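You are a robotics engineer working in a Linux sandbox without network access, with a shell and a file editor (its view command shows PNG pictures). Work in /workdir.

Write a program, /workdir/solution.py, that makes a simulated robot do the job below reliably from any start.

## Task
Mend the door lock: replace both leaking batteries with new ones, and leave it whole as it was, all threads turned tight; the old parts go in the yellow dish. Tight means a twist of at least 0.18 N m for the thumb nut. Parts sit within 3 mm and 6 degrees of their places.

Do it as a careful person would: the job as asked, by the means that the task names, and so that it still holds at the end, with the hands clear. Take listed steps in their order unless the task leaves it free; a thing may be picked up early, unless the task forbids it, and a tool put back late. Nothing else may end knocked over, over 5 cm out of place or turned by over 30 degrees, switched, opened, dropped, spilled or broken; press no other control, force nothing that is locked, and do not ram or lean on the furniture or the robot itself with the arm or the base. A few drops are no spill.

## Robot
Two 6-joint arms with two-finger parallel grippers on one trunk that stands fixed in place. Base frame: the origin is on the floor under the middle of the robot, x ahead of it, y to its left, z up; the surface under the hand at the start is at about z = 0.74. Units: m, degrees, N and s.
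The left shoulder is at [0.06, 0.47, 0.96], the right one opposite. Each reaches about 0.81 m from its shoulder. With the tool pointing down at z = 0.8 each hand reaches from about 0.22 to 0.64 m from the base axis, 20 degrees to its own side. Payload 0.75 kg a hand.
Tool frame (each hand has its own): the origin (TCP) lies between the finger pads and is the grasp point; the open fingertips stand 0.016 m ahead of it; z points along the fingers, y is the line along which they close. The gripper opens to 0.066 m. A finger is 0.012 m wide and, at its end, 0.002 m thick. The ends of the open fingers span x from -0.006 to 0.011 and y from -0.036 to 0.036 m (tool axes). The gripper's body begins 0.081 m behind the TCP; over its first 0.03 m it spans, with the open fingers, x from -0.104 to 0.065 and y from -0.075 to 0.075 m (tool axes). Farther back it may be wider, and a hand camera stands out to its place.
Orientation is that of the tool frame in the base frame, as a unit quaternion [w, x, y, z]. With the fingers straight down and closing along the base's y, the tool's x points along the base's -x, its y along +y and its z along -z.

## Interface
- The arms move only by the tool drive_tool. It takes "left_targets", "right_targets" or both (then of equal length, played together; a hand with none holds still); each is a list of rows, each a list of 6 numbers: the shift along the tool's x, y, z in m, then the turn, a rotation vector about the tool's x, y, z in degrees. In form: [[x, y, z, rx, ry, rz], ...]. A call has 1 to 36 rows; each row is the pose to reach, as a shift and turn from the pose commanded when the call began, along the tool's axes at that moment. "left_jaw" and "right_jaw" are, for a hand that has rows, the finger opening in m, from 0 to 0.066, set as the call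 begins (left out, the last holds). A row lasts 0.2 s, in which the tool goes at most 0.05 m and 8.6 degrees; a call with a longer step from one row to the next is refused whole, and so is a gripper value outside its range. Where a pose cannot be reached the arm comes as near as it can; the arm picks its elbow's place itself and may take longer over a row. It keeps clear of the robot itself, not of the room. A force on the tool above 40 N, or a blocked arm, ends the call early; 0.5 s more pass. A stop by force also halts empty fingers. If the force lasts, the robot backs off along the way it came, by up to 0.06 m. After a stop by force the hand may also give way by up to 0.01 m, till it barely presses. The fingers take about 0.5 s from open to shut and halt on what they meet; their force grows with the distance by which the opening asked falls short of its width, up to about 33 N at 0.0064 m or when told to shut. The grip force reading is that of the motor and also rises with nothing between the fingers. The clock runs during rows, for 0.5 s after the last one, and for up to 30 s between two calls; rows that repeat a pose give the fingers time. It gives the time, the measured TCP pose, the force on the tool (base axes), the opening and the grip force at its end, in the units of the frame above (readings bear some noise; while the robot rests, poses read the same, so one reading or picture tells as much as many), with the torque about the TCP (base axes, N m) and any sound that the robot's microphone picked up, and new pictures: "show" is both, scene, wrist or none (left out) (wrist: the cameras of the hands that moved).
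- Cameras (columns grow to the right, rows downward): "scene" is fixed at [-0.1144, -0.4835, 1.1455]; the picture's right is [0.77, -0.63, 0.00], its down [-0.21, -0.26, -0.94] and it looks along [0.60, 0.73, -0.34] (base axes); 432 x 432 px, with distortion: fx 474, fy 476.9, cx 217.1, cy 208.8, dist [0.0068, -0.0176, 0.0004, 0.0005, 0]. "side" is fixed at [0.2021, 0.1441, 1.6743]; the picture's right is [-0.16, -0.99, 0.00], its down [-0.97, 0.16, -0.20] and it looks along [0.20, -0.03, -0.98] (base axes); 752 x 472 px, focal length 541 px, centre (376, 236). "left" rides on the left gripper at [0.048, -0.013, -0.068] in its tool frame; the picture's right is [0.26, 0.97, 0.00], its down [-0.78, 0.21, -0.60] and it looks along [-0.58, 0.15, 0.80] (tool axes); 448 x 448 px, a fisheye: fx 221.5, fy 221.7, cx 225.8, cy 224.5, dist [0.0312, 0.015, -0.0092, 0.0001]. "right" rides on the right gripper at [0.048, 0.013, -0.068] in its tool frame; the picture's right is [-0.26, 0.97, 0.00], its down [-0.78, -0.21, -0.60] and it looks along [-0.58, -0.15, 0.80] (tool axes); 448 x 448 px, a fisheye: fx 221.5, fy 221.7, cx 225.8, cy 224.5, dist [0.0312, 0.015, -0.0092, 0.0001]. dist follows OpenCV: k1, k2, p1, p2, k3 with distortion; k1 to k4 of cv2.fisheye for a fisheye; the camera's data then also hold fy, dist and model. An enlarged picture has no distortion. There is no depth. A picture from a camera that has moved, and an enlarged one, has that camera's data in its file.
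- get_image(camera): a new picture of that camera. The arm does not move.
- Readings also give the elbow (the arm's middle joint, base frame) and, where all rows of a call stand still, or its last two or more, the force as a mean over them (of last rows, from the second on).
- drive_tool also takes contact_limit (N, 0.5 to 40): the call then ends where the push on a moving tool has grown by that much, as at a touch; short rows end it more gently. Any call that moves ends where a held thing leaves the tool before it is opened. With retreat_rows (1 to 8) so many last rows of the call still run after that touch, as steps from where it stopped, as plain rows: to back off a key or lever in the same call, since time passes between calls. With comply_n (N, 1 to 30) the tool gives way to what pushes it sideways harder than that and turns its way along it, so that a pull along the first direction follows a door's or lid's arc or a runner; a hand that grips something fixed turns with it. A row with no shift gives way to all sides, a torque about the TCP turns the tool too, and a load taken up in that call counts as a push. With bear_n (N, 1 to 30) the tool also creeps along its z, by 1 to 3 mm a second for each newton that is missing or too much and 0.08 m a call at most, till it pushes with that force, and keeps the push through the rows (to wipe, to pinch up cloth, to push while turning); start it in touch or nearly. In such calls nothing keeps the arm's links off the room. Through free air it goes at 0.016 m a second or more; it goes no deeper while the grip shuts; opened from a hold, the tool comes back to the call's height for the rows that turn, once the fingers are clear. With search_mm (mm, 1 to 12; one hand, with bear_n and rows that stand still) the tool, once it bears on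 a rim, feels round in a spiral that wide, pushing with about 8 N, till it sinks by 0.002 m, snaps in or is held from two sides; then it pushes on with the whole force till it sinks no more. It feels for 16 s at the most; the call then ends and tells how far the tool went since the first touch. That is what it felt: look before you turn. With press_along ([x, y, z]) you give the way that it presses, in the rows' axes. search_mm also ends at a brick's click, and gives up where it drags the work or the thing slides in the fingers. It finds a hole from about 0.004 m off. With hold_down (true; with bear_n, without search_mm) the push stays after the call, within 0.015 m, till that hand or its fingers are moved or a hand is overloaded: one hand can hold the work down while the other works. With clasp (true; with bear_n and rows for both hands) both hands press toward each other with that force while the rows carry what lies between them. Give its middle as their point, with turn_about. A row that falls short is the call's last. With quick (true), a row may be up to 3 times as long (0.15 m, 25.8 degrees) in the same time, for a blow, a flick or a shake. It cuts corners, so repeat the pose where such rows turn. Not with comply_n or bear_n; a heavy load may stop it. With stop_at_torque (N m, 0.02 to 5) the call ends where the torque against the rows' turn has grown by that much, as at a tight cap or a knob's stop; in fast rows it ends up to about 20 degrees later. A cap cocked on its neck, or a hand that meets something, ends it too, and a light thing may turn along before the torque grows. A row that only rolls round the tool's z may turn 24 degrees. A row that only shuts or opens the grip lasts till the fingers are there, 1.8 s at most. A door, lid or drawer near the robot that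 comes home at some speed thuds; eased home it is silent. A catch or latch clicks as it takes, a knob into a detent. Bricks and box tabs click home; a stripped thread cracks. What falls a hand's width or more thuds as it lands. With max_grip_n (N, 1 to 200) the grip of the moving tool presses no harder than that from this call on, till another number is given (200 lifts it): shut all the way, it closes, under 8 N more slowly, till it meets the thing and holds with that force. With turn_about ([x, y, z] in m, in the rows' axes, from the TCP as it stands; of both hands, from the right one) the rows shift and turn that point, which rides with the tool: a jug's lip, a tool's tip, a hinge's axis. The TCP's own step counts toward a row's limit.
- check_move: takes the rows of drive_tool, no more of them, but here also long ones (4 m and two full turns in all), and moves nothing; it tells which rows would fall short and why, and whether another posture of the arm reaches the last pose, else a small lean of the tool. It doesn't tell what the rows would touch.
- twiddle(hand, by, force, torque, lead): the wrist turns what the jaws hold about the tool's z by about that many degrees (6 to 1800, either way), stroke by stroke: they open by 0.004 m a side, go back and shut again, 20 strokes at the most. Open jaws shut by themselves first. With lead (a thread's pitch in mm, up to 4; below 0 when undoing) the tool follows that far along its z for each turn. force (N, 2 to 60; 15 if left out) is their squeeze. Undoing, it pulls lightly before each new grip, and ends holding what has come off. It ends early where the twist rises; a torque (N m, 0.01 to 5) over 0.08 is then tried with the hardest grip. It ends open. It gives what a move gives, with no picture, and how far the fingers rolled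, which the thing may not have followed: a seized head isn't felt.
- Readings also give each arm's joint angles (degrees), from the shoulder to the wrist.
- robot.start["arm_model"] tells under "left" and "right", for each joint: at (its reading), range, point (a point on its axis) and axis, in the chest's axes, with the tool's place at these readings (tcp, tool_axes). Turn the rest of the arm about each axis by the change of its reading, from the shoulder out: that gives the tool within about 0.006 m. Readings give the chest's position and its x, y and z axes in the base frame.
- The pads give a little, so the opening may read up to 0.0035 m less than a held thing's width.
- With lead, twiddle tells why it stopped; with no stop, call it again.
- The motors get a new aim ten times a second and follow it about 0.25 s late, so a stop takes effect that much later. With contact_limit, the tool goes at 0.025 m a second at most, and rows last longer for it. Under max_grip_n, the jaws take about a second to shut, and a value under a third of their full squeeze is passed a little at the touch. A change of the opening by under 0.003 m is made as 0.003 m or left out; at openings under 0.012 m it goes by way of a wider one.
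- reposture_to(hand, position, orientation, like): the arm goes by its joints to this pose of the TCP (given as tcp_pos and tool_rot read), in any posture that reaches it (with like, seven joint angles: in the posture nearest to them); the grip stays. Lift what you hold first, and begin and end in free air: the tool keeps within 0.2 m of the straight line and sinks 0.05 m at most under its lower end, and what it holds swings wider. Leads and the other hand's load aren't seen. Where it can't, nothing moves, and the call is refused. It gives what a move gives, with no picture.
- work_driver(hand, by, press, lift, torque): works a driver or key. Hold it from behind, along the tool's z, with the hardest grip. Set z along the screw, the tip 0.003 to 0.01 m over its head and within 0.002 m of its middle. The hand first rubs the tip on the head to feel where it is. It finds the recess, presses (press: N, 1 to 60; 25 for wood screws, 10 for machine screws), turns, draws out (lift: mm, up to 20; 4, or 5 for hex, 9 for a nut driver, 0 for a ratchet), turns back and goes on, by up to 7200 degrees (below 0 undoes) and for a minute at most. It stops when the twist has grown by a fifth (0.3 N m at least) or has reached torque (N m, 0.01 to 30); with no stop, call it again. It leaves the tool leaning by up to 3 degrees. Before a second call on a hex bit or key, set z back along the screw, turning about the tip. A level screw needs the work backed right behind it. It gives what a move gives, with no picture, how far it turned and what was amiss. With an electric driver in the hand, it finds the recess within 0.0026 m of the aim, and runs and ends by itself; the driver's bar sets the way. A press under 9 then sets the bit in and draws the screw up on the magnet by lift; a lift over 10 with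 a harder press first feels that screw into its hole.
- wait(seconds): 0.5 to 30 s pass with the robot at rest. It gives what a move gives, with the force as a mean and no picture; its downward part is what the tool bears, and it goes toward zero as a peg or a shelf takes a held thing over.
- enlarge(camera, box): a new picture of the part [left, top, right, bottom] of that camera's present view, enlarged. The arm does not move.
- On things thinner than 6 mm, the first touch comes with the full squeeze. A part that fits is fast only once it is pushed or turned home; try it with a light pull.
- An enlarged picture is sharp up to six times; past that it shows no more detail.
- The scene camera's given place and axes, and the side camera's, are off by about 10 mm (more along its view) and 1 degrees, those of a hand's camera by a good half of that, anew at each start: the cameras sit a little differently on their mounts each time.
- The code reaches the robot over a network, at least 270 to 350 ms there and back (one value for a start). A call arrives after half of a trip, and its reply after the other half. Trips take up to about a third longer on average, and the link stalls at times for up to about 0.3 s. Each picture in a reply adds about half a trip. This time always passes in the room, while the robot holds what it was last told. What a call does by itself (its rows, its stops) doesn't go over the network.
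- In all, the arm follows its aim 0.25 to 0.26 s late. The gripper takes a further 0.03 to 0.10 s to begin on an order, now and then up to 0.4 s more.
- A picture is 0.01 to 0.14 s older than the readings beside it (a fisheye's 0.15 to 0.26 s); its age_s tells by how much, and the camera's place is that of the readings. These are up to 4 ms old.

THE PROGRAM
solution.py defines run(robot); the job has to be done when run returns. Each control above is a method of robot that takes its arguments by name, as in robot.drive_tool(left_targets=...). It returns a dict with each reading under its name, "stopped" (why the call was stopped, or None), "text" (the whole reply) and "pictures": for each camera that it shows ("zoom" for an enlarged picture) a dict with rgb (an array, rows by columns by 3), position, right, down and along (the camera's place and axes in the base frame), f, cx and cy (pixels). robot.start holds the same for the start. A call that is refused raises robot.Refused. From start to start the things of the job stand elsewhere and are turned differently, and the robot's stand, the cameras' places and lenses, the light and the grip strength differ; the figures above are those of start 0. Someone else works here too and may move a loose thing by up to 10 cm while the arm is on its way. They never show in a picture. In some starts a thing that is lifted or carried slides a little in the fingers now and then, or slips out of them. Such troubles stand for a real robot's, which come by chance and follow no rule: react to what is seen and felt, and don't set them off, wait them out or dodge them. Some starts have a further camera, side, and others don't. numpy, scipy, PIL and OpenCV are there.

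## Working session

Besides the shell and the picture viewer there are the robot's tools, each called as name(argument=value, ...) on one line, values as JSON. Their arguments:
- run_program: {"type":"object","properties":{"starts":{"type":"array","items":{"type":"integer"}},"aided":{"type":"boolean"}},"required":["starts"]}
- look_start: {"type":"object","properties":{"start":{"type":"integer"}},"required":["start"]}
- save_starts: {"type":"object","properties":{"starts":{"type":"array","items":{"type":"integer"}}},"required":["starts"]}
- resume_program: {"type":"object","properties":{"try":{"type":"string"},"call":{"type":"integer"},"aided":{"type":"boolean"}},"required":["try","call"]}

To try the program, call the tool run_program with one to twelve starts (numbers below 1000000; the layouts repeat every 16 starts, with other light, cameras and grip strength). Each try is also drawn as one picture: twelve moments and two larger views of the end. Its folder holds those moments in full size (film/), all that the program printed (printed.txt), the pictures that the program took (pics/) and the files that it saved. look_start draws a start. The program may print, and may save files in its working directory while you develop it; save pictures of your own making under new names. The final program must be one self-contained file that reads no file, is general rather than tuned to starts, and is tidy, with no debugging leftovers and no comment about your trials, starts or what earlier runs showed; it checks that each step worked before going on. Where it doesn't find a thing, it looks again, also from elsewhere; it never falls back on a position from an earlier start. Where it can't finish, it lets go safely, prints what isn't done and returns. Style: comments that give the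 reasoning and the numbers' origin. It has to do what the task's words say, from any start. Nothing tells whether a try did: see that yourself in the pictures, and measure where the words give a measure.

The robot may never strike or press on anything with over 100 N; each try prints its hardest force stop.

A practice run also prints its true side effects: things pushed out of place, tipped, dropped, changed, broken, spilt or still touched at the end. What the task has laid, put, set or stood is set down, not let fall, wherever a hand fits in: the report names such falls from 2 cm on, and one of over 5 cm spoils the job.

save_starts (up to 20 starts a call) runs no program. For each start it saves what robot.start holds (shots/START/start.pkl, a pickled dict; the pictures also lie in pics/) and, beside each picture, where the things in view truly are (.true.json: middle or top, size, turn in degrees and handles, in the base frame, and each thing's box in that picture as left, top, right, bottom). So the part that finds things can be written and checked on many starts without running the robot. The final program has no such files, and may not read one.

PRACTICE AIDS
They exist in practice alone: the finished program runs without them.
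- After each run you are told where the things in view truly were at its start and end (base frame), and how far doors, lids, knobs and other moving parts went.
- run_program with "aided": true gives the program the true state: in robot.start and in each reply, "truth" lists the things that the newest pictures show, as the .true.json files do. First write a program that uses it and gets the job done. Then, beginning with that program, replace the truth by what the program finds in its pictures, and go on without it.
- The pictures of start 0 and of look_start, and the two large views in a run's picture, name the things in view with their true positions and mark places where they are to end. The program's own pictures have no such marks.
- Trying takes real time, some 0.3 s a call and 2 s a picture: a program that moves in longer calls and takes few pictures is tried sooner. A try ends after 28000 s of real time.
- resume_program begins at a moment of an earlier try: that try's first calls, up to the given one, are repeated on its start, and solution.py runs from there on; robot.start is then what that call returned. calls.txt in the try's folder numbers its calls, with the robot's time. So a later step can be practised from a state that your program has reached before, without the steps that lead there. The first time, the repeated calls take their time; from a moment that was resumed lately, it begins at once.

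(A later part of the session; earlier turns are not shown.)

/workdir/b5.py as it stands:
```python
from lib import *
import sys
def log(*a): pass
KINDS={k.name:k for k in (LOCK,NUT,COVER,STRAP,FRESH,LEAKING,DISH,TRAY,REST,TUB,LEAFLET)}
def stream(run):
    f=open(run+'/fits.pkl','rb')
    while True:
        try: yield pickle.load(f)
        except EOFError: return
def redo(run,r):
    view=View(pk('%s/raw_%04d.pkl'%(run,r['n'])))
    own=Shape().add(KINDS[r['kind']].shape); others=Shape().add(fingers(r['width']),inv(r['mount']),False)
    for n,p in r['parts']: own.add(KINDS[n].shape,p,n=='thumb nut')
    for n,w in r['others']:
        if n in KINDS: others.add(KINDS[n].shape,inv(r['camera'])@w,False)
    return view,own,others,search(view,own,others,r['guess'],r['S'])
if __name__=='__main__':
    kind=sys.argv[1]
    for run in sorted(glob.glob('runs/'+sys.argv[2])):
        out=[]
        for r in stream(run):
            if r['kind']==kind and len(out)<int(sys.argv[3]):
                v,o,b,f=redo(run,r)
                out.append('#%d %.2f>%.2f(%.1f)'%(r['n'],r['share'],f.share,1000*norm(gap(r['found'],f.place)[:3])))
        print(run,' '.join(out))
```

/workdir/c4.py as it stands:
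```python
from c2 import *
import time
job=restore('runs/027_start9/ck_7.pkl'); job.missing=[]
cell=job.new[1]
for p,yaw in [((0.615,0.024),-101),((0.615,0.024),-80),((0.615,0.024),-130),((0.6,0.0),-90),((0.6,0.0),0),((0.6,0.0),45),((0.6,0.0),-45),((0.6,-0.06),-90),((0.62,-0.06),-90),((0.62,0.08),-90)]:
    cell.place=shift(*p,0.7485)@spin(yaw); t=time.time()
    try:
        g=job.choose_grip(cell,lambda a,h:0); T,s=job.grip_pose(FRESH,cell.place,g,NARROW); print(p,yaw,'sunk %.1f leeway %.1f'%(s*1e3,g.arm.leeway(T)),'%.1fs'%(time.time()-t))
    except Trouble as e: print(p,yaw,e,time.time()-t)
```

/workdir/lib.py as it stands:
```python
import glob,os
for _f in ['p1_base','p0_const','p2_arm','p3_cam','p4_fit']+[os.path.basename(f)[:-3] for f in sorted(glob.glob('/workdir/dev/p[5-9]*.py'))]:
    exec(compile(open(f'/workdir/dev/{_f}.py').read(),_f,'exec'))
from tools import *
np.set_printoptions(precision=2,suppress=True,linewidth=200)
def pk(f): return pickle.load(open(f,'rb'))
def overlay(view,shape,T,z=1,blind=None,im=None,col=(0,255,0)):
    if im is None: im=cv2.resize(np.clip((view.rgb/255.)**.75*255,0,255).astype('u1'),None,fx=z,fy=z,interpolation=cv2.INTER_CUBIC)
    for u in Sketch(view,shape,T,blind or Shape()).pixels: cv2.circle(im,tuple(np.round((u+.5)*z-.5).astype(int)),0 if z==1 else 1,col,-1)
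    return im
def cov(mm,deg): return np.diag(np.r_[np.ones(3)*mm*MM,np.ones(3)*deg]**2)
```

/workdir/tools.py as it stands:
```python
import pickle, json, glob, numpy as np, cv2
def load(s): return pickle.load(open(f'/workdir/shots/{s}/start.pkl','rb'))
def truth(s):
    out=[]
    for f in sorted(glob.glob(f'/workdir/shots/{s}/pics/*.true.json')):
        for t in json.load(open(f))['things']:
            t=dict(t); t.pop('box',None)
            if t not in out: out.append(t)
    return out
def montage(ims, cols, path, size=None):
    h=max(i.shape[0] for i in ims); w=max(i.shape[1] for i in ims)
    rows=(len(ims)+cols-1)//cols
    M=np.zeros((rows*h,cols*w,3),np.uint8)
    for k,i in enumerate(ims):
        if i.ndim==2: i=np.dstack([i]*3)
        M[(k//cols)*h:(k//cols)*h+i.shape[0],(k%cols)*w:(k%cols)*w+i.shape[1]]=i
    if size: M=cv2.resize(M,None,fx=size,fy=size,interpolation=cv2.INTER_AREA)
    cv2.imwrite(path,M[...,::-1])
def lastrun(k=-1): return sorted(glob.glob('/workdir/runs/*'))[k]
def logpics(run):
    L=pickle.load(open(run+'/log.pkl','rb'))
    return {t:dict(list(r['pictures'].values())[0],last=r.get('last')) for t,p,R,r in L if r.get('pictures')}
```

```bash
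cd /workdir; echo "def log(*a): pass" >> lib.py; python3 c4.py; cat > c5.py <<'E'
from b5 import *
for run in sorted(glob.glob('runs/027_*'))+sorted(glob.glob('runs/023_*')):
    out=[];k=0
    for r in stream(run):
        if r['kind']=='lock':
            v,o,b,f=redo(run,r); out.append(f.share); k+=1
            if k==2: break
    print('%.2f/%.2f'%(min(out),max(out)),end=' ')
E
python3 c5.py
```

```text
(0.615, 0.024) -101 sunk 4.1 leeway 4.4 2.9s
(0.615, 0.024) -80 sunk 3.2 leeway 2.9 3.9s
(0.615, 0.024) -130 sunk 3.2 leeway 4.5 3.4s
(0.6, 0.0) -90 sunk 4.5 leeway 3.9 4.7s
(0.6, 0.0) 0 sunk 3.2 leeway 1.5 4.4s
(0.6, 0.0) 45 sunk 3.2 leeway 3.2 3.4s
(0.6, 0.0) -45 sunk 0.0 leeway 4.3 4.1s
(0.6, -0.06) -90 sunk 2.2 leeway 5.8 3.1s
(0.62, -0.06) -90 sunk 4.1 leeway 5.9 2.5s
(0.62, 0.08) -90 sunk 2.1 leeway 6.0 2.5s
0.77/0.94 0.78/0.94 0.68/0.81 0.76/0.89 0.77/0.89 0.73/0.90 0.76/0.92 0.71/0.89 0.78/0.88 0.70/0.87 0.74/0.90 0.68/0.85 0.78/0.92 0.73/0.87 0.74/0.96 0.74/0.89 
```

run_program(starts=[9,10,13,14,16,18,19,23])

```text
start 9: the program ran to its end; ended at 1215 s after 559 calls; force stops 0; side effects: none; picture: runs/028_start9/film.png
truly, at the start (base frame, m): door lock middle [0.408, 0.348, 0.778], turned -92.0 degrees; battery cover middle [0.374, 0.294, 0.779], turned -92.0 degrees; fresh battery middle [0.394, 0.162, 0.754], turned 86.0 degrees; fresh battery middle [0.502, 0.049, 0.761], turned 178.0 degrees; thumb nut middle [0.375, 0.344, 0.803], turned -92.0 degrees; thumb nut middle [0.372, 0.244, 0.803], turned -92.0 degrees; yellow dish top [0.284, 0.029, 0.75], turned -96.0 degrees; yellow dish middle [0.284, 0.029, 0.758], turned -96.0 degrees; cell rest middle [0.419, 0.02, 0.753], turned -96.0 degrees; repair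 tray middle [0.364, 0.217, 0.747], turned -96.0 degrees; recycling tub middle [0.468, -0.26, 0.75], turned -90.0 degrees; leaflet middle [0.725, 0.056, 0.873], turned -100.0 degrees
truly, at the end (base frame, m): door lock middle [0.402, 0.346, 0.778], turned -95.0 degrees; battery cover middle [0.365, 0.295, 0.779], turned -95.0 degrees; fresh battery middle [0.366, 0.313, 0.773], turned -95.0 degrees; fresh battery middle [0.362, 0.276, 0.773], turned 85.0 degrees; thumb nut middle [0.369, 0.344, 0.803], turned -19.0 degrees; thumb nut middle [0.359, 0.245, 0.803], turned 22.0 degrees; leaking battery middle [0.291, 0.023, 0.759], turned -97.0 degrees; leaking battery middle [0.295, 0.055, 0.759], turned -97.0 degrees; yellow dish top [0.285, 0.028, 0.75], turned -96.0 degrees; recycling tub middle [0.468, -0.26, 0.75], turned -90.0 degrees; repair tray middle [0.365, 0.216, 0.747], turned -96.0 degrees
DONE

start 10: the program ran to its end; ended at 1349 s after 599 calls; force stops 0; side effects: none; picture: runs/028_start10/film.png
truly, at the start (base frame, m): door lock middle [0.413, 0.183, 0.778], turned -126.0 degrees; battery cover middle [0.354, 0.158, 0.779], turned -126.0 degrees; fresh battery middle [0.535, -0.005, 0.754], turned -156.0 degrees; fresh battery middle [0.589, -0.073, 0.748], turned 175.0 degrees; thumb nut middle [0.383, 0.198, 0.803], turned -126.0 degrees; thumb nut middle [0.324, 0.118, 0.803], turned -126.0 degrees; yellow dish top [0.346, -0.075, 0.75], turned -87.0 degrees; yellow dish middle [0.346, -0.075, 0.758], turned -87.0 degrees; cell rest middle [0.481, -0.064, 0.753], turned -87.0 degrees; repair tray middle [0.398, 0.122, 0.747], turned -87.0 degrees; recycling tub middle [0.518, -0.26, 0.75], turned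 -90.0 degrees; leaflet middle [0.738, 0.1, 0.873], turned -85.0 degrees
truly, at the end (base frame, m): door lock middle [0.409, 0.184, 0.778], turned -128.0 degrees; battery cover middle [0.349, 0.162, 0.779], turned -128.0 degrees; fresh battery middle [0.361, 0.176, 0.773], turned 51.0 degrees; fresh battery middle [0.337, 0.146, 0.773], turned -129.0 degrees; thumb nut middle [0.38, 0.2, 0.803], turned -11.0 degrees; thumb nut middle [0.318, 0.122, 0.803], turned -38.0 degrees; leaking battery middle [0.34, -0.058, 0.759], turned -132.0 degrees; leaking battery middle [0.35, -0.102, 0.759], turned -132.0 degrees; yellow dish top [0.347, -0.076, 0.75], turned -87.0 degrees; recycling tub middle [0.518, -0.26, 0.75], turned -90.0 degrees; repair tray middle [0.399, 0.121, 0.747], turned -87.0 degrees
Trying again: there is no sign of the fresh cell
DONE

start 13: the program ran to its end; ended at 1220 s after 575 calls; force stops 0; side effects: none; picture: runs/028_start13/film.png
truly, at the start (base frame, m): door lock middle [0.357, 0.203, 0.778], turned -96.0 degrees; battery cover middle [0.319, 0.151, 0.779], turned -96.0 degrees; fresh battery middle [0.484, 0.163, 0.762], turned -58.0 degrees; fresh battery middle [0.473, 0.038, 0.759], turned -91.0 degrees; thumb nut middle [0.324, 0.201, 0.803], turned -96.0 degrees; thumb nut middle [0.313, 0.102, 0.803], turned -96.0 degrees; yellow dish top [0.29, -0.063, 0.75], turned -86.0 degrees; yellow dish middle [0.29, -0.063, 0.758], turned -86.0 degrees; cell rest middle [0.425, -0.049, 0.753], turned -86.0 degrees; repair tray middle [0.337, 0.135, 0.747], turned -86.0 degrees; recycling tub middle [0.418, -0.26, 0.75], turned -90.0 degrees; leaflet middle [0.636, 0.08, 0.873], turned -88.0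 degrees
truly, at the end (base frame, m): door lock middle [0.354, 0.202, 0.778], turned -98.0 degrees; battery cover middle [0.314, 0.152, 0.779], turned -98.0 degrees; fresh battery middle [0.312, 0.133, 0.773], turned -98.0 degrees; fresh battery middle [0.317, 0.17, 0.773], turned -99.0 degrees; thumb nut middle [0.321, 0.201, 0.803], turned 7.0 degrees; thumb nut middle [0.307, 0.102, 0.803], turned 20.0 degrees; leaking battery middle [0.306, -0.032, 0.759], turned 154.0 degrees; leaking battery middle [0.285, -0.088, 0.759], turned -102.0 degrees; yellow dish top [0.291, -0.064, 0.75], turned -86.0 degrees; recycling tub middle [0.418, -0.26, 0.75], turned -90.0 degrees; repair tray middle [0.338, 0.134, 0.747], turned -86.0 degrees
DONE

start 14: the program ran to its end; ended at 1579 s after 710 calls; force stops 0; side effects: none; picture: runs/028_start14/film.png
truly, at the start (base frame, m): door lock middle [0.365, 0.155, 0.778], turned -97.0 degrees; battery cover middle [0.326, 0.104, 0.779], turned -97.0 degrees; fresh battery middle [0.487, 0.102, 0.755], turned 55.0 degrees; fresh battery middle [0.567, 0.013, 0.749], turned -179.0 degrees; thumb nut middle [0.332, 0.154, 0.803], turned -97.0 degrees; thumb nut middle [0.32, 0.054, 0.803], turned -97.0 degrees; yellow dish top [0.306, -0.154, 0.75], turned -94.0 degrees; yellow dish middle [0.306, -0.154, 0.758], turned -94.0 degrees; repair tray middle [0.38, 0.036, 0.747], turned -94.0 degrees; cell rest middle [0.441, -0.158, 0.753], turned -94.0 degrees; leaflet middle [0.689, 0.072, 0.873], turned -86.0 degrees
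truly, at the end (base frame, m): door lock middle [0.364, 0.153, 0.778], turned -98.0 degrees; battery strap middle [0.325, 0.102, 0.787], turned -98.0 degrees; battery cover middle [0.325, 0.103, 0.779], turned -98.0 degrees; fresh battery middle [0.327, 0.122, 0.773], turned -98.0 degrees; fresh battery middle [0.322, 0.084, 0.773], turned 79.0 degrees; thumb nut middle [0.331, 0.152, 0.803], turned 8.0 degrees; thumb nut middle [0.317, 0.053, 0.803], turned 52.0 degrees; leaking battery middle [0.308, -0.136, 0.759], turned -93.0 degrees; leaking battery middle [0.296, -0.169, 0.759], turned 173.0 degrees; yellow dish top [0.307, -0.152, 0.75], turned -94.0 degrees; recycling tub middle [0.468, -0.41, 0.75], turned -90.0 degrees; yellow dish middle [0.307, -0.152, 0.758], turned -94.0 degrees; cell rest middle [0.442, -0.159, 0.753], turned -94.0 degrees
Trying again: there is no sign of the cover
Trying again: the fingers did not get round the thumb nut
DONE

start 16: the program ran to its end; ended at 1318 s after 581 calls; force stops 0; side effects: none; picture: runs/028_start16/film.png
truly, at the start (base frame, m): door lock middle [0.392, 0.184, 0.778], turned -71.0 degrees; battery cover middle [0.379, 0.121, 0.779], turned -71.0 degrees; fresh battery middle [0.541, -0.064, 0.748], turned -31.0 degrees; fresh battery middle [0.456, -0.158, 0.755], turned 121.0 degrees; thumb nut middle [0.363, 0.169, 0.803], turned -71.0 degrees; thumb nut middle [0.395, 0.074, 0.803], turned -71.0 degrees; yellow dish top [0.279, -0.101, 0.75], turned -90.0 degrees; yellow dish middle [0.279, -0.101, 0.758], turned -90.0 degrees; cell rest middle [0.414, -0.097, 0.753], turned -90.0 degrees; repair tray middle [0.34, 0.093, 0.747], turned -90.0 degrees; recycling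 tub middle [0.468, -0.31, 0.75], turned -90.0 degrees; leaflet middle [0.7, 0.099, 0.873], turned -90.0 degrees
truly, at the end (base frame, m): door lock middle [0.391, 0.181, 0.778], turned -72.0 degrees; battery cover middle [0.376, 0.119, 0.779], turned -73.0 degrees; fresh battery middle [0.371, 0.137, 0.773], turned -72.0 degrees; fresh battery middle [0.382, 0.101, 0.773], turned -73.0 degrees; thumb nut middle [0.361, 0.167, 0.803], turned 43.0 degrees; thumb nut middle [0.392, 0.071, 0.803], turned 144.0 degrees; leaking battery middle [0.269, -0.082, 0.759], turned -61.0 degrees; leaking battery middle [0.283, -0.114, 0.759], turned -46.0 degrees; yellow dish top [0.28, -0.103, 0.75], turned -90.0 degrees; recycling tub middle [0.468, -0.31, 0.75], turned -90.0 degrees; yellow dish middle [0.28, -0.103, 0.758], turned -90.0 degrees
DONE

start 18: the program ran to its end; ended at 1391 s after 620 calls; force stops 0; side effects: none; picture: runs/028_start18/film.png
truly, at the start (base frame, m): door lock middle [0.405, 0.137, 0.778], turned -92.0 degrees; battery cover middle [0.37, 0.084, 0.779], turned -92.0 degrees; fresh battery middle [0.588, -0.191, 0.748], turned 178.0 degrees; fresh battery middle [0.411, -0.082, 0.754], turned 97.0 degrees; thumb nut middle [0.372, 0.134, 0.803], turned -92.0 degrees; thumb nut middle [0.368, 0.034, 0.803], turned -92.0 degrees; yellow dish top [0.36, -0.189, 0.75], turned -88.0 degrees; yellow dish middle [0.36, -0.189, 0.758], turned -88.0 degrees; repair tray middle [0.415, 0.008, 0.747], turned -88.0 degrees; cell rest middle [0.495, -0.18, 0.753], turned -88.0 degrees; leaflet middle [0.728, 0.037, 0.873], turned -87.0 degrees; recycling tub middle [0.468, -0.41, 0.75], turned -90.0 degrees
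truly, at the end (base frame, m): door lock middle [0.404, 0.136, 0.778], turned -94.0 degrees; battery cover middle [0.368, 0.083, 0.779], turned -93.0 degrees; fresh battery middle [0.366, 0.065, 0.774], turned -100.0 degrees; fresh battery middle [0.369, 0.103, 0.774], turned -95.0 degrees; thumb nut middle [0.371, 0.133, 0.803], turned 1.0 degrees; thumb nut middle [0.364, 0.034, 0.803], turned -1.0 degrees; leaking battery middle [0.343, -0.146, 0.759], turned -88.0 degrees; leaking battery middle [0.352, -0.173, 0.759], turned -179.0 degrees; yellow dish top [0.353, -0.172, 0.75], turned -93.0 degrees; recycling tub middle [0.468, -0.41, 0.75], turned -90.0 degrees; yellow dish middle [0.353, -0.172, 0.758], turned -93.0 degrees; cell rest middle [0.496, -0.181, 0.753], turned -88.0 degrees
DONE

start 19: the program ran to its end; ended at 1539 s after 717 calls; force stops 0; side effects: none; picture: runs/028_start19/film.png
truly, at the start (base frame, m): door lock middle [0.387, 0.139, 0.778], turned -110.0 degrees; battery cover middle [0.338, 0.099, 0.779], turned -110.0 degrees; fresh battery middle [0.322, -0.162, 0.754], turned 148.0 degrees; fresh battery middle [0.431, -0.221, 0.758], turned -171.0 degrees; thumb nut middle [0.355, 0.146, 0.803], turned -110.0 degrees; thumb nut middle [0.321, 0.052, 0.803], turned -110.0 degrees; yellow dish top [0.25, -0.123, 0.75], turned -97.0 degrees; cell rest middle [0.385, -0.134, 0.753], turned -97.0 degrees; yellow dish middle [0.25, -0.123, 0.758], turned -97.0 degrees; repair tray middle [0.333, 0.064, 0.747], turned -97.0 degrees; recycling tub middle [0.418, -0.36, 0.75], turned -90.0 degrees; leaflet middle [0.688, 0.091, 0.873], turned -81.0 degrees
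truly, at the end (base frame, m): door lock middle [0.379, 0.141, 0.778], turned -114.0 degrees; battery cover middle [0.327, 0.105, 0.779], turned -114.0 degrees; fresh battery middle [0.335, 0.122, 0.774], turned -114.0 degrees; fresh battery middle [0.32, 0.087, 0.774], turned -118.0 degrees; thumb nut middle [0.347, 0.15, 0.803], turned 19.0 degrees; thumb nut middle [0.307, 0.059, 0.803], turned 97.0 degrees; leaking battery middle [0.239, -0.094, 0.759], turned 159.0 degrees; leaking battery middle [0.27, -0.102, 0.759], turned -97.0 degrees; yellow dish top [0.25, -0.119, 0.75], turned -97.0 degrees; recycling tub middle [0.418, -0.36, 0.75], turned -90.0 degrees; cell rest middle [0.385, -0.134, 0.753], turned -97.0 degrees; yellow dish middle [0.25, -0.119, 0.758], turned -97.0 degrees
Trying again: the thumb nut has slid in the fingers
Trying again: the thumb nut has slid in the fingers
DONE

start 23: the program ran to its end; ended at 1374 s after 633 calls; force stops 0; side effects: none; picture: runs/028_start23/film.png
truly, at the start (base frame, m): door lock middle [0.388, 0.124, 0.778], turned -97.0 degrees; battery cover middle [0.349, 0.073, 0.779], turned -97.0 degrees; fresh battery middle [0.539, 0.024, 0.748], turned -144.0 degrees; fresh battery middle [0.543, -0.104, 0.748], turned -73.0 degrees; thumb nut middle [0.355, 0.122, 0.803], turned -97.0 degrees; thumb nut middle [0.343, 0.023, 0.803], turned -97.0 degrees; yellow dish top [0.308, -0.12, 0.75], turned -90.0 degrees; repair tray middle [0.368, 0.075, 0.747], turned -90.0 degrees; yellow dish middle [0.308, -0.12, 0.758], turned -90.0 degrees; cell rest middle [0.443, -0.115, 0.753], turned -90.0 degrees; recycling tub middle [0.468, -0.31, 0.75], turned -90.0 degrees; leaflet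 middle [0.727, -0.011, 0.873], turned -95.0 degrees
truly, at the end (base frame, m): door lock middle [0.387, 0.122, 0.778], turned -98.0 degrees; battery cover middle [0.347, 0.072, 0.779], turned -98.0 degrees; fresh battery middle [0.349, 0.091, 0.774], turned 78.0 degrees; fresh battery middle [0.344, 0.053, 0.774], turned -99.0 degrees; thumb nut middle [0.353, 0.121, 0.803], turned 21.0 degrees; thumb nut middle [0.339, 0.022, 0.803], turned -12.0 degrees; leaking battery middle [0.301, -0.103, 0.759], turned -86.0 degrees; leaking battery middle [0.308, -0.141, 0.759], turned -135.0 degrees; yellow dish top [0.309, -0.121, 0.75], turned -90.0 degrees; recycling tub middle [0.468, -0.31, 0.75], turned -90.0 degrees; yellow dish middle [0.309, -0.121, 0.758], turned -90.0 degrees
Trying again: the thumb nut slipped out of the fingers
DONE
```

```bash
cd /workdir; ls runs/028_start18 | grep -v "raw_\|see_" | tr '\n' ' '; cp -r dev dev_028; grep -h "SEATED fresh" runs/028_*/log.txt | cut -c14-; grep -c "wiggled" runs/028_*/log.txt | tr '\n' ' '; grep -H "LOAD NOT\|UNSCREW\|deeper" runs/028_*/log.txt | cut -c6-150; awk '/STEP 4/{f=1} /STEP 6/{f=0} f' runs/028_start18/log.txt | grep -v "truth\|n 0 chi" | cut -c1-160
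```

```text
calls.txt ck_0.pkl ck_1.pkl ck_10.pkl ck_11.pkl ck_12.pkl ck_2.pkl ck_3.pkl ck_4.pkl ck_5.pkl ck_6.pkl ck_7.pkl ck_8.pkl ck_9.pkl film film.png fits.pkl log.txt pics printed.txt solution.py fresh cell 0.86 [ 0.42 -0.13  0.63] [ 0.    1.06 -0.55]
fresh cell 0.85 [ 0.19 -0.09  0.85] [ 0.    1.03 -0.38]
fresh cell 0.83 [ 0.53 -0.2   0.4 ] [-0.    0.82 -0.67]
fresh cell 0.75 [ 0.5  -0.24  1.01] [-0.01  0.6   0.43]
fresh cell 0.86 [-0.03 -0.05  1.37] [0.   1.7  0.44]
fresh cell 0.78 [ 0.14 -0.2   0.39] [-0.01  1.22  0.32]
fresh cell 0.78 [-0.25 -0.48  1.08] [-0.02  0.99  0.68]
fresh cell 0.69 [0.47 0.06 0.95] [-0.   -0.07 -0.44]
fresh cell 0.91 [ 0.5  -0.37  1.18] [-0.01  0.01 -0.71]
fresh cell 0.91 [ 0.71 -0.3   1.06] [-0.02 -0.13 -0.45]
fresh cell 0.87 [ 0.48 -0.06  1.05] [ 0.   -0.16 -0.41]
fresh cell 0.85 [ 0.45 -0.24  1.25] [-0.01 -0.36 -0.35]
fresh cell 0.93 [ 0.75 -0.39  0.42] [-0.01 -0.01 -0.44]
fresh cell 0.94 [ 0.8  -0.2   0.41] [-0.01 -0.2  -0.32]
fresh cell 0.81 [ 0.45 -0.17  0.71] [-0.01  0.17  0.43]
fresh cell 0.83 [-0.11 -0.08 -0.33] [0.01 2.49 0.38]
runs/028_start10/log.txt:0 runs/028_start13/log.txt:0 runs/028_start14/log.txt:0 runs/028_start16/log.txt:0 runs/028_start18/log.txt:0 runs/028_start19/log.txt:0 runs/028_start23/log.txt:0 runs/028_start9/log.txt:0 028_start10/log.txt:    deeper #304 t 746 p [591.42 -72.97 758.14] err [-0.11  0.68  0.13] rot [ 0.07 -0.08  0.  ] w 19.6 F [-6.9 -6.   0.7] q6 1
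028_start16/log.txt:LOAD NOT SEEN
028_start16/log.txt:LOAD NOT SEEN
028_start16/log.txt:LOAD NOT SEEN
028_start9/log.txt:    deeper #282 t 635 p [608.08  29.8  759.48] err [1.65 0.01 0.79] rot [ 0.08 -0.38 -0.11] w 19.5 F [ 7.8 -6.6 -0.1] q6 137
STEP 4 throw_out leaking cell
   cheapest 9.53 ['left', 0, 0, 0]
   see #196 l lock       share 0.89 n 406 chi 1 moved [-0.5 -0.   0. ] [-0.3  0.1  0. ]
   see #196 l leaking cell share 0.76 n 74 chi 1 moved [0.8 0.2 0.3] [-0.  -0.  -0.1]
   at grip #202 t 455 p [372.41 103.09 784.02] err [-0.74  2.03 -0.76] rot [0.28 0.11 0.02] w 27.8 F [-3.6  4.9 -2.3] q6 47
   settled #204 t 458 p [373.29 100.99 784.  ] err [ 0.14 -0.07 -0.78] rot [-0.37 -0.13  0.17] w 27.8 F [-4.2  5.5 -1.7] q6 47
      shut #205 t 460 p [373.21 100.67 784.15]  w 15.6 F [-5.7  5.4  0.1] q6 47
     lever #206 t 462 p [372.16 100.72 786.86] err [-1.05  0.05  2.71] rot [-0.29 -7.78  0.2 ] w 15.6 F [ 13.  -14.6 -10. ] q6 55
   #207 drive_tool: None ['heard: pop']
     lever #207 t 465 p [369.22 102.04 795.15] err [-3.99  1.38 10.99] rot [ -0.93 -19.91   0.07] w 15.6 F [  8.5 -12.9  -5.4] q6 73
     lever #208 t 466 p [368.04 100.76 799.33] err [-5.17  0.09 15.18] rot [ -0.95 -20.2    0.06] w 15.6 F [ 0.3  1.4 -7.9] q6 73
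     lifts #209 t 469 p [368.37 100.73 816.19] err [ 0.33 -0.03 16.86] rot [-0.21 -0.18  0.21] w 15.6 F [ 1.5 -3.6 -0.8] q6 72
   see #211 l lock       share 0.87 n 471 chi 0 moved [ 0. -0. -0.] [-0.1  0.1  0.1]
    lifted #211 t 471 p [368.54 101.27 824.29]  w 15.6 F [ 0.6  0.9 -1. ] q6 72
      lock moved 0.87 [ 0.05 -0.03 -0.01] [-0.09  0.11  0.12]
   see #213 l leaking cell share 0.71 n 32 chi 5 moved [-1.1 -0.1  1.6] [0.  1.7 0.6]
   cheapest 15.96 [array([ 0.34, -0.15,  0.75]), np.float64(361.25998254948456), 25]
   see #215 l leaking cell share 0.78 n 32 chi 2 moved [-0.1 -0.1  0.4] [0.  1.8 0.6]
   see #216 l yellow dish share 0.85 n 167 chi 2 moved [-0.6 -1.6  1.4] [ 0.3  0.4 -0. ]
      down #220 t 517 p [ 340.55 -147.99  772.97] err [ 0.03 -2.48  3.27] rot [-0.57 -0.08 -0.  ] w 15.6 F [  6.1 -17.2   2.4] q6 70
   see #223 l leaking cell share 0.79 n 84 chi 11 moved [-0.4  6.2  2. ] [ 0.2  0.2 -2.1]
CHECKPOINT 5 call 223
STEP 5 throw_out leaking cell
   cheapest 9.67 ['left', 0, 0, 0]
   see #225 l lock       share 0.87 n 474 chi 3 moved [-0.4 -1.3 -1.3] [-0.2  0.3 -0.3]
   see #225 l leaking cell share 0.79 n 71 chi 0 moved [ 0.5 -0.1  0.1] [-0.  0.  0.]
   at grip #231 t 538 p [370.72  63.   784.46] err [-0.1   0.11 -0.15] rot [0.13 0.13 0.11] w 27.6 F [ 3.8 -6.1 -0.7] q6 50
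   settled #231 t 538 p [370.72  63.   784.46] err [-0.1   0.11 -0.15] rot [0.13 0.13 0.11] w 27.6 F [ 3.8 -6.1 -0.7] q6 50
      shut #232 t 540 p [370.64  62.59 784.45]  w 15.6 F [ 3.9 -4.3  0.3] q6 50
     lever #233 t 542 p [369.45  62.35 787.24] err [-1.19 -0.24  2.79] rot [-0.48 -7.77  0.15] w 15.6 F [ 14.  -18.  -10.3] q6 57
   #234 drive_tool: None ['heard: pop']
     lever #234 t 545 p [367.24  62.96 795.75] err [-3.4   0.37 11.3 ] rot [ -1.15 -20.07  -0.04] w 15.6 F [  9.6 -13.8  -5.9] q6 73
     lever #235 t 546 p [366.55  62.96 799.29] err [-4.09  0.37 14.84] rot [ -1.07 -20.09  -0.12] w 15.6 F [ 0.9 -0.8 -9.1] q6 72
     lifts #236 t 549 p [366.19  63.9  813.94] err [-0.35  0.94 14.65] rot [-0.02 -0.02  0.17] w 15.6 F [-3.   4.6 -1.7] q6 72
   see #238 l lock       share 0.87 n 502 chi 0 moved [0.6 0.1 0.3] [-0.   0.   0.1]
    lifted #238 t 551 p [365.46  64.74 821.18]  w 15.6 F [-2.3  5.2 -1.5] q6 71
      lock moved 0.87 [0.62 0.1  0.28] [-0.04  0.05  0.07]
   see #240 l leaking cell share 0.81 n 32 chi 3 moved [-0.7 -0.1  1.7] [0.  0.7 0.4]
   cheapest inf []
   cheapest 2.17 [array([0.29, 0.03, 0.75]), 270, 0]
   see #242 l leaking cell share 0.71 n 32 chi 1 moved [-0.  -0.1  0.2] [0.  1.8 0.2]
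      down #246 t 572 p [292.55  20.75 765.25] err [ 0.89 -1.3   2.81] rot [-0.2  -0.17 -0.03] w 15.6 F [-5.2  7.2  2.7] q6 -29
   see #249 l leaking cell share 0.71 n 95 chi 10 moved [-0.2  1.4  3.9] [ 0.1  0.5 -0.6]
   cheapest 0.07 ['right', 180, 0, 0]
   see #252 r tray       share 0.78 n 87 chi 8 moved [-1.3 -1.5  2.9] [-0.7  0.6 -0.1]
   see #252 r leaking cell share 0.65 n 107 chi 4 moved [-2.7  0.8 -0.8] [ 0.1 -0.  -0.1]
   cheapest 0.06 ['right', 180, 0, 0]
   see #254 r leaking cell share 0.62 n 107 chi 1 moved [-0.  -0.1  1. ] [-0.  -0.3 -0.1]
   at grip #256 t 598 p [293.91  30.45 766.58] err [-0.21  1.21 -0.03] rot [-0.01  0.11  0.14] w 27.0 F [-1.   1.6 -0.4] q6 -26
      shut #257 t 600 p [294.32  30.7  766.79]  w 15.6 F [1.4 4.  0.2] q6 -26
     lifts #258 t 602 p [295.15  30.4  776.96] err [ 0.83 -0.29 10.17] rot [-0.3  -0.03  0.02] w 15.6 F [ 7.8 17.2 -2.3] q6 -26
   see #260 r leaking cell share 0.70 n 82 chi 0 moved [-0.5  0.1 -0.2] [ 0.  -0.1 -0.1]
   cheapest 0.11 [array([ 0.35, -0.19,  0.75]), np.float64(271.23695112375657), 0]
   see #262 r leaking cell share 0.79 n 82 chi 1 moved [ 0.1 -0.1  0.2] [-0.  -0.4  0.2]
   see #263 r yellow dish share 0.42 n 140 chi 38 moved [-5.6  7.7 -0.8] [ 1.2  0.4 -3. ]
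   see #263 r yellow dish share 0.97 n 139 chi 23 moved [19.2  5.7  1.2] [ 0.2 -0.1 -4.7]
      down #267 t 619 p [ 346.75 -171.7   769.33] err [0.23 0.19 0.87] rot [0.13 0.05 0.02] w 15.6 F [1.2 0.5 0.1] q6 -47
   see #270 r leaking cell share 0.73 n 107 chi 3 moved [0.2 2.  1.3] [ 0.1 -0.6 -0.3]
CHECKPOINT 6 call 270
```

```bash
cd /workdir; ls; ls dev; wc -l dev/*.py solution.py; cat mk.sh; ls runs | tail -20
```

```text
__pycache__
a1.py
a10.py
a11.py
a12.py
a13.py
a14.py
a15.py
a2.py
a3.py
a4.py
a5.py
a6.py
a7.py
a8.py
a9.py
b1.py
b2.py
b3.py
b4.py
b5.py
b6.py
c1.pkl
c1.py
c2.py
c3.py
c4.py
c5.py
cal1.pkl
dev
dev_028
dev_old
dev_old2
dev_old3
dev_old4
ed.py
fing.pkl
fing2.pkl
lib.py
m.png
m2.png
m_scene.png
map.py
mk.sh
mm.py
off.py
pics
runs
shots
show.py
solution.py
start0
tools.py
base0.py
e1.py
e2.py
e3.py
e4.py
e5.py
e6.py
e7.py
e8.py
e_ctl.py
e_id.py
hooks.py
kin.py
p0_const.py
p1_base.py
p2_arm.py
p3_cam.py
p4_fit.py
p5_shapes.py
p6_spot.py
p7_scene.py
p8_hands.py
p9_job.py
r1.py
r2.py
r3.py
r4.py
vis0.py
x_fit.py
x_roll.py
    30 dev/base0.py
    22 dev/e1.py
    12 dev/e2.py
    29 dev/e3.py
    27 dev/e4.py
    27 dev/e5.py
    27 dev/e6.py
    39 dev/e7.py
    13 dev/e8.py
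    49 dev/e_ctl.py
    25 dev/e_id.py
    75 dev/hooks.py
    27 dev/kin.py
     4 dev/p0_const.py
   118 dev/p1_base.py
   188 dev/p2_arm.py
    39 dev/p3_cam.py
   228 dev/p4_fit.py
   108 dev/p5_shapes.py
    61 dev/p6_spot.py
   166 dev/p7_scene.py
   242 dev/p8_hands.py
   446 dev/p9_job.py
     8 dev/r1.py
    18 dev/r2.py
    14 dev/r3.py
    14 dev/r4.py
    60 dev/vis0.py
    11 dev/x_fit.py
     8 dev/x_roll.py
  1689 solution.py
  3824 total
#!/bin/bash
cd /workdir; cat dev/p1_base.py dev/p0_const.py dev/p[2-9]*.py dev/hooks.py "$@" > solution.py; python3 -m py_compile solution.py
023_start6
023_start7
023_start8
024_start4
027_start10
027_start11
027_start13
027_start14
027_start15
027_start20
027_start24
027_start9
028_start10
028_start13
028_start14
028_start16
028_start18
028_start19
028_start23
028_start9
```

```bash
cd /workdir; cat dev/p1_base.py dev/p0_const.py dev/p2_arm.py
```

```text
from collections import namedtuple
from contextlib import suppress
from itertools import product
from operator import itemgetter

import cv2
import numpy as np
from scipy.linalg import block_diag
from scipy.spatial.transform import Rotation
from scipy.ndimage import gaussian_filter1d, maximum_filter1d

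inv = np.linalg.inv
norm = np.linalg.norm
first = itemgetter(0)
MM = 0.001
X, Y, Z = np.eye(3)


def rot(degrees):
    return Rotation.from_rotvec(np.radians(degrees)).as_matrix()


def rotvec(R):
    return np.degrees(Rotation.from_matrix(R[:3, :3]).as_rotvec())


def pose(R=None, p=(0, 0, 0)):
    T = np.eye(4)
    if R is not None:
        T[:3, :3] = R[:3, :3]
    T[:3, 3] = p
    return T


def shift(x=0.0, y=0.0, z=0.0):
    return pose(None, (x, y, z))


def spin(degrees):
    return pose(rot([0, 0, degrees]))


def apply(T, points):
    return np.asarray(points, float) @ T[:3, :3].T + T[:3, 3]


def unit(v):
    v = np.asarray(v, float)
    return v / np.maximum(norm(v, axis=-1, keepdims=True), 1e-12)


def heading(v):
    return np.degrees(np.arctan2(v[1], v[0]))


def wrap(degrees, period=360):
    return (degrees + period / 2) % period - period / 2


def angle(a, b):
    return np.degrees(np.arccos(np.clip(unit(a) @ unit(b), -1, 1)))


def turn_onto(a, b):
    return rot(angle(a, b) * unit(np.cross(a, b)))


def block(half, centre=(0, 0, 0), step=np.inf):
    sides = [np.linspace(-h, h, int(2 * h / step) + 2) if h else [0.0] for h in half]
    return np.stack(np.meshgrid(*sides), -1).reshape(-1, 3) + centre


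def cheapest(options, surcharge):
    best = np.inf, None
    for cost, option in sorted(options, key=first):
        if cost >= best[0]:
            break
        best = min(best, (cost + surcharge(option), option), key=first)
    log('   cheapest %.2f' % best[0], [o.side if isinstance(o, Arm) else o for o in best[1] or ()])
    return best[1]


DOWN = pose(np.diag([-1.0, 1.0, -1.0]))
JOINTS = [0, 1, 3, 4, 5, 6]


class Chain:
    def __init__(self, start, side):
        model, chest = start["arm_model"][side], np.array(start["chest position"])
        self.at = np.array(model["at"])[JOINTS]
        self.limits = np.array(model["range"])[JOINTS]
        self.points = np.array(model["point"])[JOINTS] + chest
        self.axes = unit(np.array(model["axis"])[JOINTS])
        axes = Rotation.from_matrix(np.array(model["tool_axes"]).T).as_matrix()
        self.tool = pose(axes, np.array(model["tcp"]) + chest)

    def forward(self, q):
        turns = rot(self.axes * (q - self.at)[:, None])
        T, axes, points = np.eye(4), np.zeros((6, 3)), np.zeros((6, 3))
        for i in range(6):
            axes[i], points[i] = T[:3, :3] @ self.axes[i], apply(T, self.points[i])
            T = T @ pose(turns[i], self.points[i] - turns[i] @ self.points[i])
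        T = T @ self.tool
        return T, np.vstack([np.radians(np.cross(axes, T[:3, 3] - points)).T, axes.T])

    def margin(self, q):
        return min((q - self.limits[:, 0]).min(), (self.limits[:, 1] - q).min())

    def solve(self, T, q):
        q = np.array(q, float)
        for _ in range(40):
            now, J = self.forward(q)
            miss = np.r_[T[:3, 3] - now[:3, 3], rotvec(T[:3, :3] @ now[:3, :3].T)]
            if norm(miss[:3]) < 1e-6 and norm(miss[3:]) < 1e-3:
                return q
            step = np.linalg.lstsq(J, miss, rcond=None)[0]
            q += step * min(1.0, 20 / np.abs(step).max())
        return None
MOUNT_PLACE = {"left": (0.0475, -0.0128, -0.0678), "right": (0.0475, 0.0128, -0.0678)}
MOUNT_AXES = {side: Rotation.from_matrix([[0.256 * s, -0.7757, -0.5769], [0.9667, 0.2054 * s, 0.1527 * s],
                                          [0.0, -0.5967, 0.8024]]).as_matrix()
              for side, s in (("left", 1), ("right", -1))}


class Trouble(Exception):
    pass


class Setback(Trouble):
    pass


class Arm:
    HALF_PLAY = np.array([0.18, 1.1, 0.45, 0.14, 0.2, 0.18])

    def __init__(self, robot, side):
        self.robot, self.side = robot, side
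        self.chain = Chain(robot.start, side)
        self.offsets = np.zeros(6)
        self.mount = pose(MOUNT_AXES[side], MOUNT_PLACE[side])
        self.take(robot.start)
        self.aim = self.q.copy()
        self.band = np.c_[np.zeros(6), self.HALF_PLAY]
        self.doubt = np.array([np.diag([h ** 2, (0.2 * h) ** 2]) for h in self.HALF_PLAY])

    def take(self, reply):
        w, x, y, z = reply[self.side + "_tool_rot"]
        T = pose(Rotation.from_quat([x, y, z, w]).as_matrix(), reply[self.side + "_tcp_pos"])
        q = np.array(reply[self.side + "_joint angles"])[JOINTS]
        now, J = self.chain.forward(q)
        miss = np.r_[T[:3, 3] - now[:3, 3], rotvec(T[:3, :3] @ now[:3, :3].T)]
        weight = 1 / np.array([5e-5] * 3 + [0.04] * 3)
        self.q = q + np.linalg.lstsq(np.vstack([J * weight[:, None], np.eye(6) / 0.03]),
                                     np.r_[miss * weight, np.zeros(6)], rcond=None)[0]
        self.read = self.chain.forward(self.q)[0]
        self.width = reply[self.side + "_gripper_width"]
        self.force = np.array(reply[self.side + "_contact_force"])
        self.twist = self.read[:3, 2] @ reply[self.side + "_moment"]
        self.reply = reply

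    def tool_at(self, q):
        return self.chain.forward(q + self.offsets)[0]

    @property
    def tool(self):
        return self.tool_at(self.q)

    @property
    def shoulder(self):
        return self.chain.points[1]

    @property
    def camera(self):
        return self.tool @ self.mount

    def joints_for(self, T):
        reach = T[:3, 3] - self.shoulder
        seed = np.array([-heading(reach), 25, 85, 0, 65, 0])
        seed[5] = -wrap(heading((inv(self.chain.forward(seed)[0]) @ T)[:2, 0]))
        q = self.chain.solve(T, seed)
        if q is None:
            return None
        q -= self.offsets
        q[5] = wrap(q[5])
        return q if self.chain.margin(q) > 0.7 else None

    def leeway(self, T):
        q = self.joints_for(T)
        return -np.inf if q is None else min(self.chain.margin(q), 170 - abs(q[5]))

    def reaches(self, T):
        return self.leeway(T) > 4

    def outward(self, point):
        return unit((point - self.shoulder) * [1, 1, 0])

    def lean(self, point, degrees):
        return shift(*point) @ pose(rot(degrees * np.cross(self.outward(point), Z))) @ shift(*-point)

    def resync(self):
        self.aim = self.q + self.band[:, 0]
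        self.doubt[:, 0, 0] += self.HALF_PLAY ** 2

    def send(self, aims, jaw=None, **options):
        back = inv(self.chain.forward(self.aim)[0])
        steps = [back @ self.chain.forward(a)[0] for a in aims]
        options[self.side + "_targets"] = [np.r_[D[:3, 3], rotvec(D)].tolist() for D in steps]
        if jaw is not None:
            options[self.side + "_jaw"] = float(jaw)
        self.take(self.robot.drive_tool(**options))
        self.aim = aims[-1]
        if self.reply["stopped"]:
            self.resync()
        return not self.reply["stopped"]

    def in_rows(self, start, path):
        rows = []
        for a, b in zip([start] + path, path):
            D = inv(self.chain.forward(a)[0]) @ self.chain.forward(b)[0]
            n = int(max(norm(D[:3, 3]) / 0.04, norm(rotvec(D)) / 7.6)) + 1
            rows.extend(np.linspace(a, b, n + 1)[1:])
        return rows

    def follow(self, path, jaw=None, free=True, **options):
        centre, half = self.band.T
        path = self.in_rows(self.q, path)
        start, way, aims = self.q, np.zeros(6), []
        for before, after in zip([start] + path[:-1], path):
            way = np.where(np.abs(after - before) > 0.02, np.sign(after - before), way)
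            if not aims:
                aims.append(before + centre + way * half)
            aims.append(after + centre + way * half)
        aims = self.in_rows(self.aim, aims + aims[-1:] + [path[-1] + centre] * free)
        for i in range(0, len(aims), 36):
            if not self.send(aims[i:i + 36], jaw, **options):
                return False
        if free:
            for j in np.flatnonzero(way):
                P, h = self.doubt[j], np.array([1.0, way[j]])
                P += np.diag([0.03, 0.01]) ** 2 * (1 + norm((self.q - start)[:3]) ** 2) * self.HALF_PLAY[j] ** 2 + np.diag([0.04 ** 2, 0])
                gain = P @ h / (h @ P @ h + 0.1 ** 2)
                self.band[j] += gain * np.clip(path[-1][j] - self.q[j], -1, 1)
                P -= np.outer(gain, h @ P)
            self.band[:, 1] = np.clip(self.band[:, 1], 0.4 * self.HALF_PLAY, 1.7 * self.HALF_PLAY)
        return True

    def line(self, T, step=0.03):
        goal = self.joints_for(T)
        if goal is None:
            raise Setback("a pose is out of the %s arm's reach" % self.side)
        here, turn = self.tool[:3, 3], np.abs(goal - self.q)
        n = int(np.ceil(max(1, norm(T[:3, 3] - here) / step, (turn[0] + turn[3] + turn[5] + turn[4]) / 7)))
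        path = []
        for t in np.arange(1, n + 1) / n:
            q = self.q + self.offsets + t * (goal - self.q)
            straight = self.chain.solve(pose(self.chain.forward(q)[0], here + t * (T[:3, 3] - here)), q)
            path.append((q if straight is None else straight) - self.offsets)
        return path

    def move(self, T, step=0.03, **options):
        return self.follow(self.line(T, step), **options)

    def wrist_step(self, sideways):
        step = np.zeros(6)
        step[3:5] = np.linalg.solve(self.chain.forward(self.q)[1][:2, 3:5], sideways[:2])
        return step

    def settle(self, T, within):
        for attempt in range(6):
            miss = T[:3, 3] - self.tool[:3, 3]
            upright = attempt > 2 or abs(miss[2]) < 1.6 * MM and norm(rotvec(inv(self.tool) @ T)) < 0.8
            if upright and norm(miss[:2]) < within:
                return
            if upright and norm(miss[:2]) < (2.5 + 0.5 * attempt) * MM:
                self.follow([self.q + self.wrist_step(miss)])
            else:
                self.move(T)

    def wiggle(self, radius):
        spiral = [radius * np.sin(np.pi * t) * rot([0, 0, 1080 * t]) @ X for t in np.linspace(0, 1, 30)]
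        return self.send([self.aim + self.wrist_step(point) for point in spiral])

    def lower(self, T):
        for _ in range(3):
            if not self.move(T, 0.005):
                return False
            if (inv(T) @ self.tool)[2, 3] > -0.8 * MM:
                break
        return (inv(T) @ self.tool)[2, 3] > -3 * MM

    def jaws(self, opening, **options):
        self.send([self.aim] * 4, opening, **options)

    def roll(self, to, rate=22, **options):
        n = max(1, int(np.ceil(abs(to - self.aim[5]) / rate)))
        for wrists in np.array_split(np.linspace(self.aim[5], to, n + 1)[1:], (n + 35) // 36):
            options[self.side + "_targets"] = [[0, 0, 0, 0, 0, self.aim[5] - wrist] for wrist in wrists]
            self.take(self.robot.drive_tool(**options))
            self.aim = np.r_[self.aim[:5], wrists[-1]]
            if self.reply["stopped"]:
                self.resync()
                return False
        return True

    def settled_twist(self):
        twists = []
        for _ in range(3):
            self.take(self.robot.wait(seconds=0.5))
            twists.append(self.twist)
        return np.mean(twists)
```

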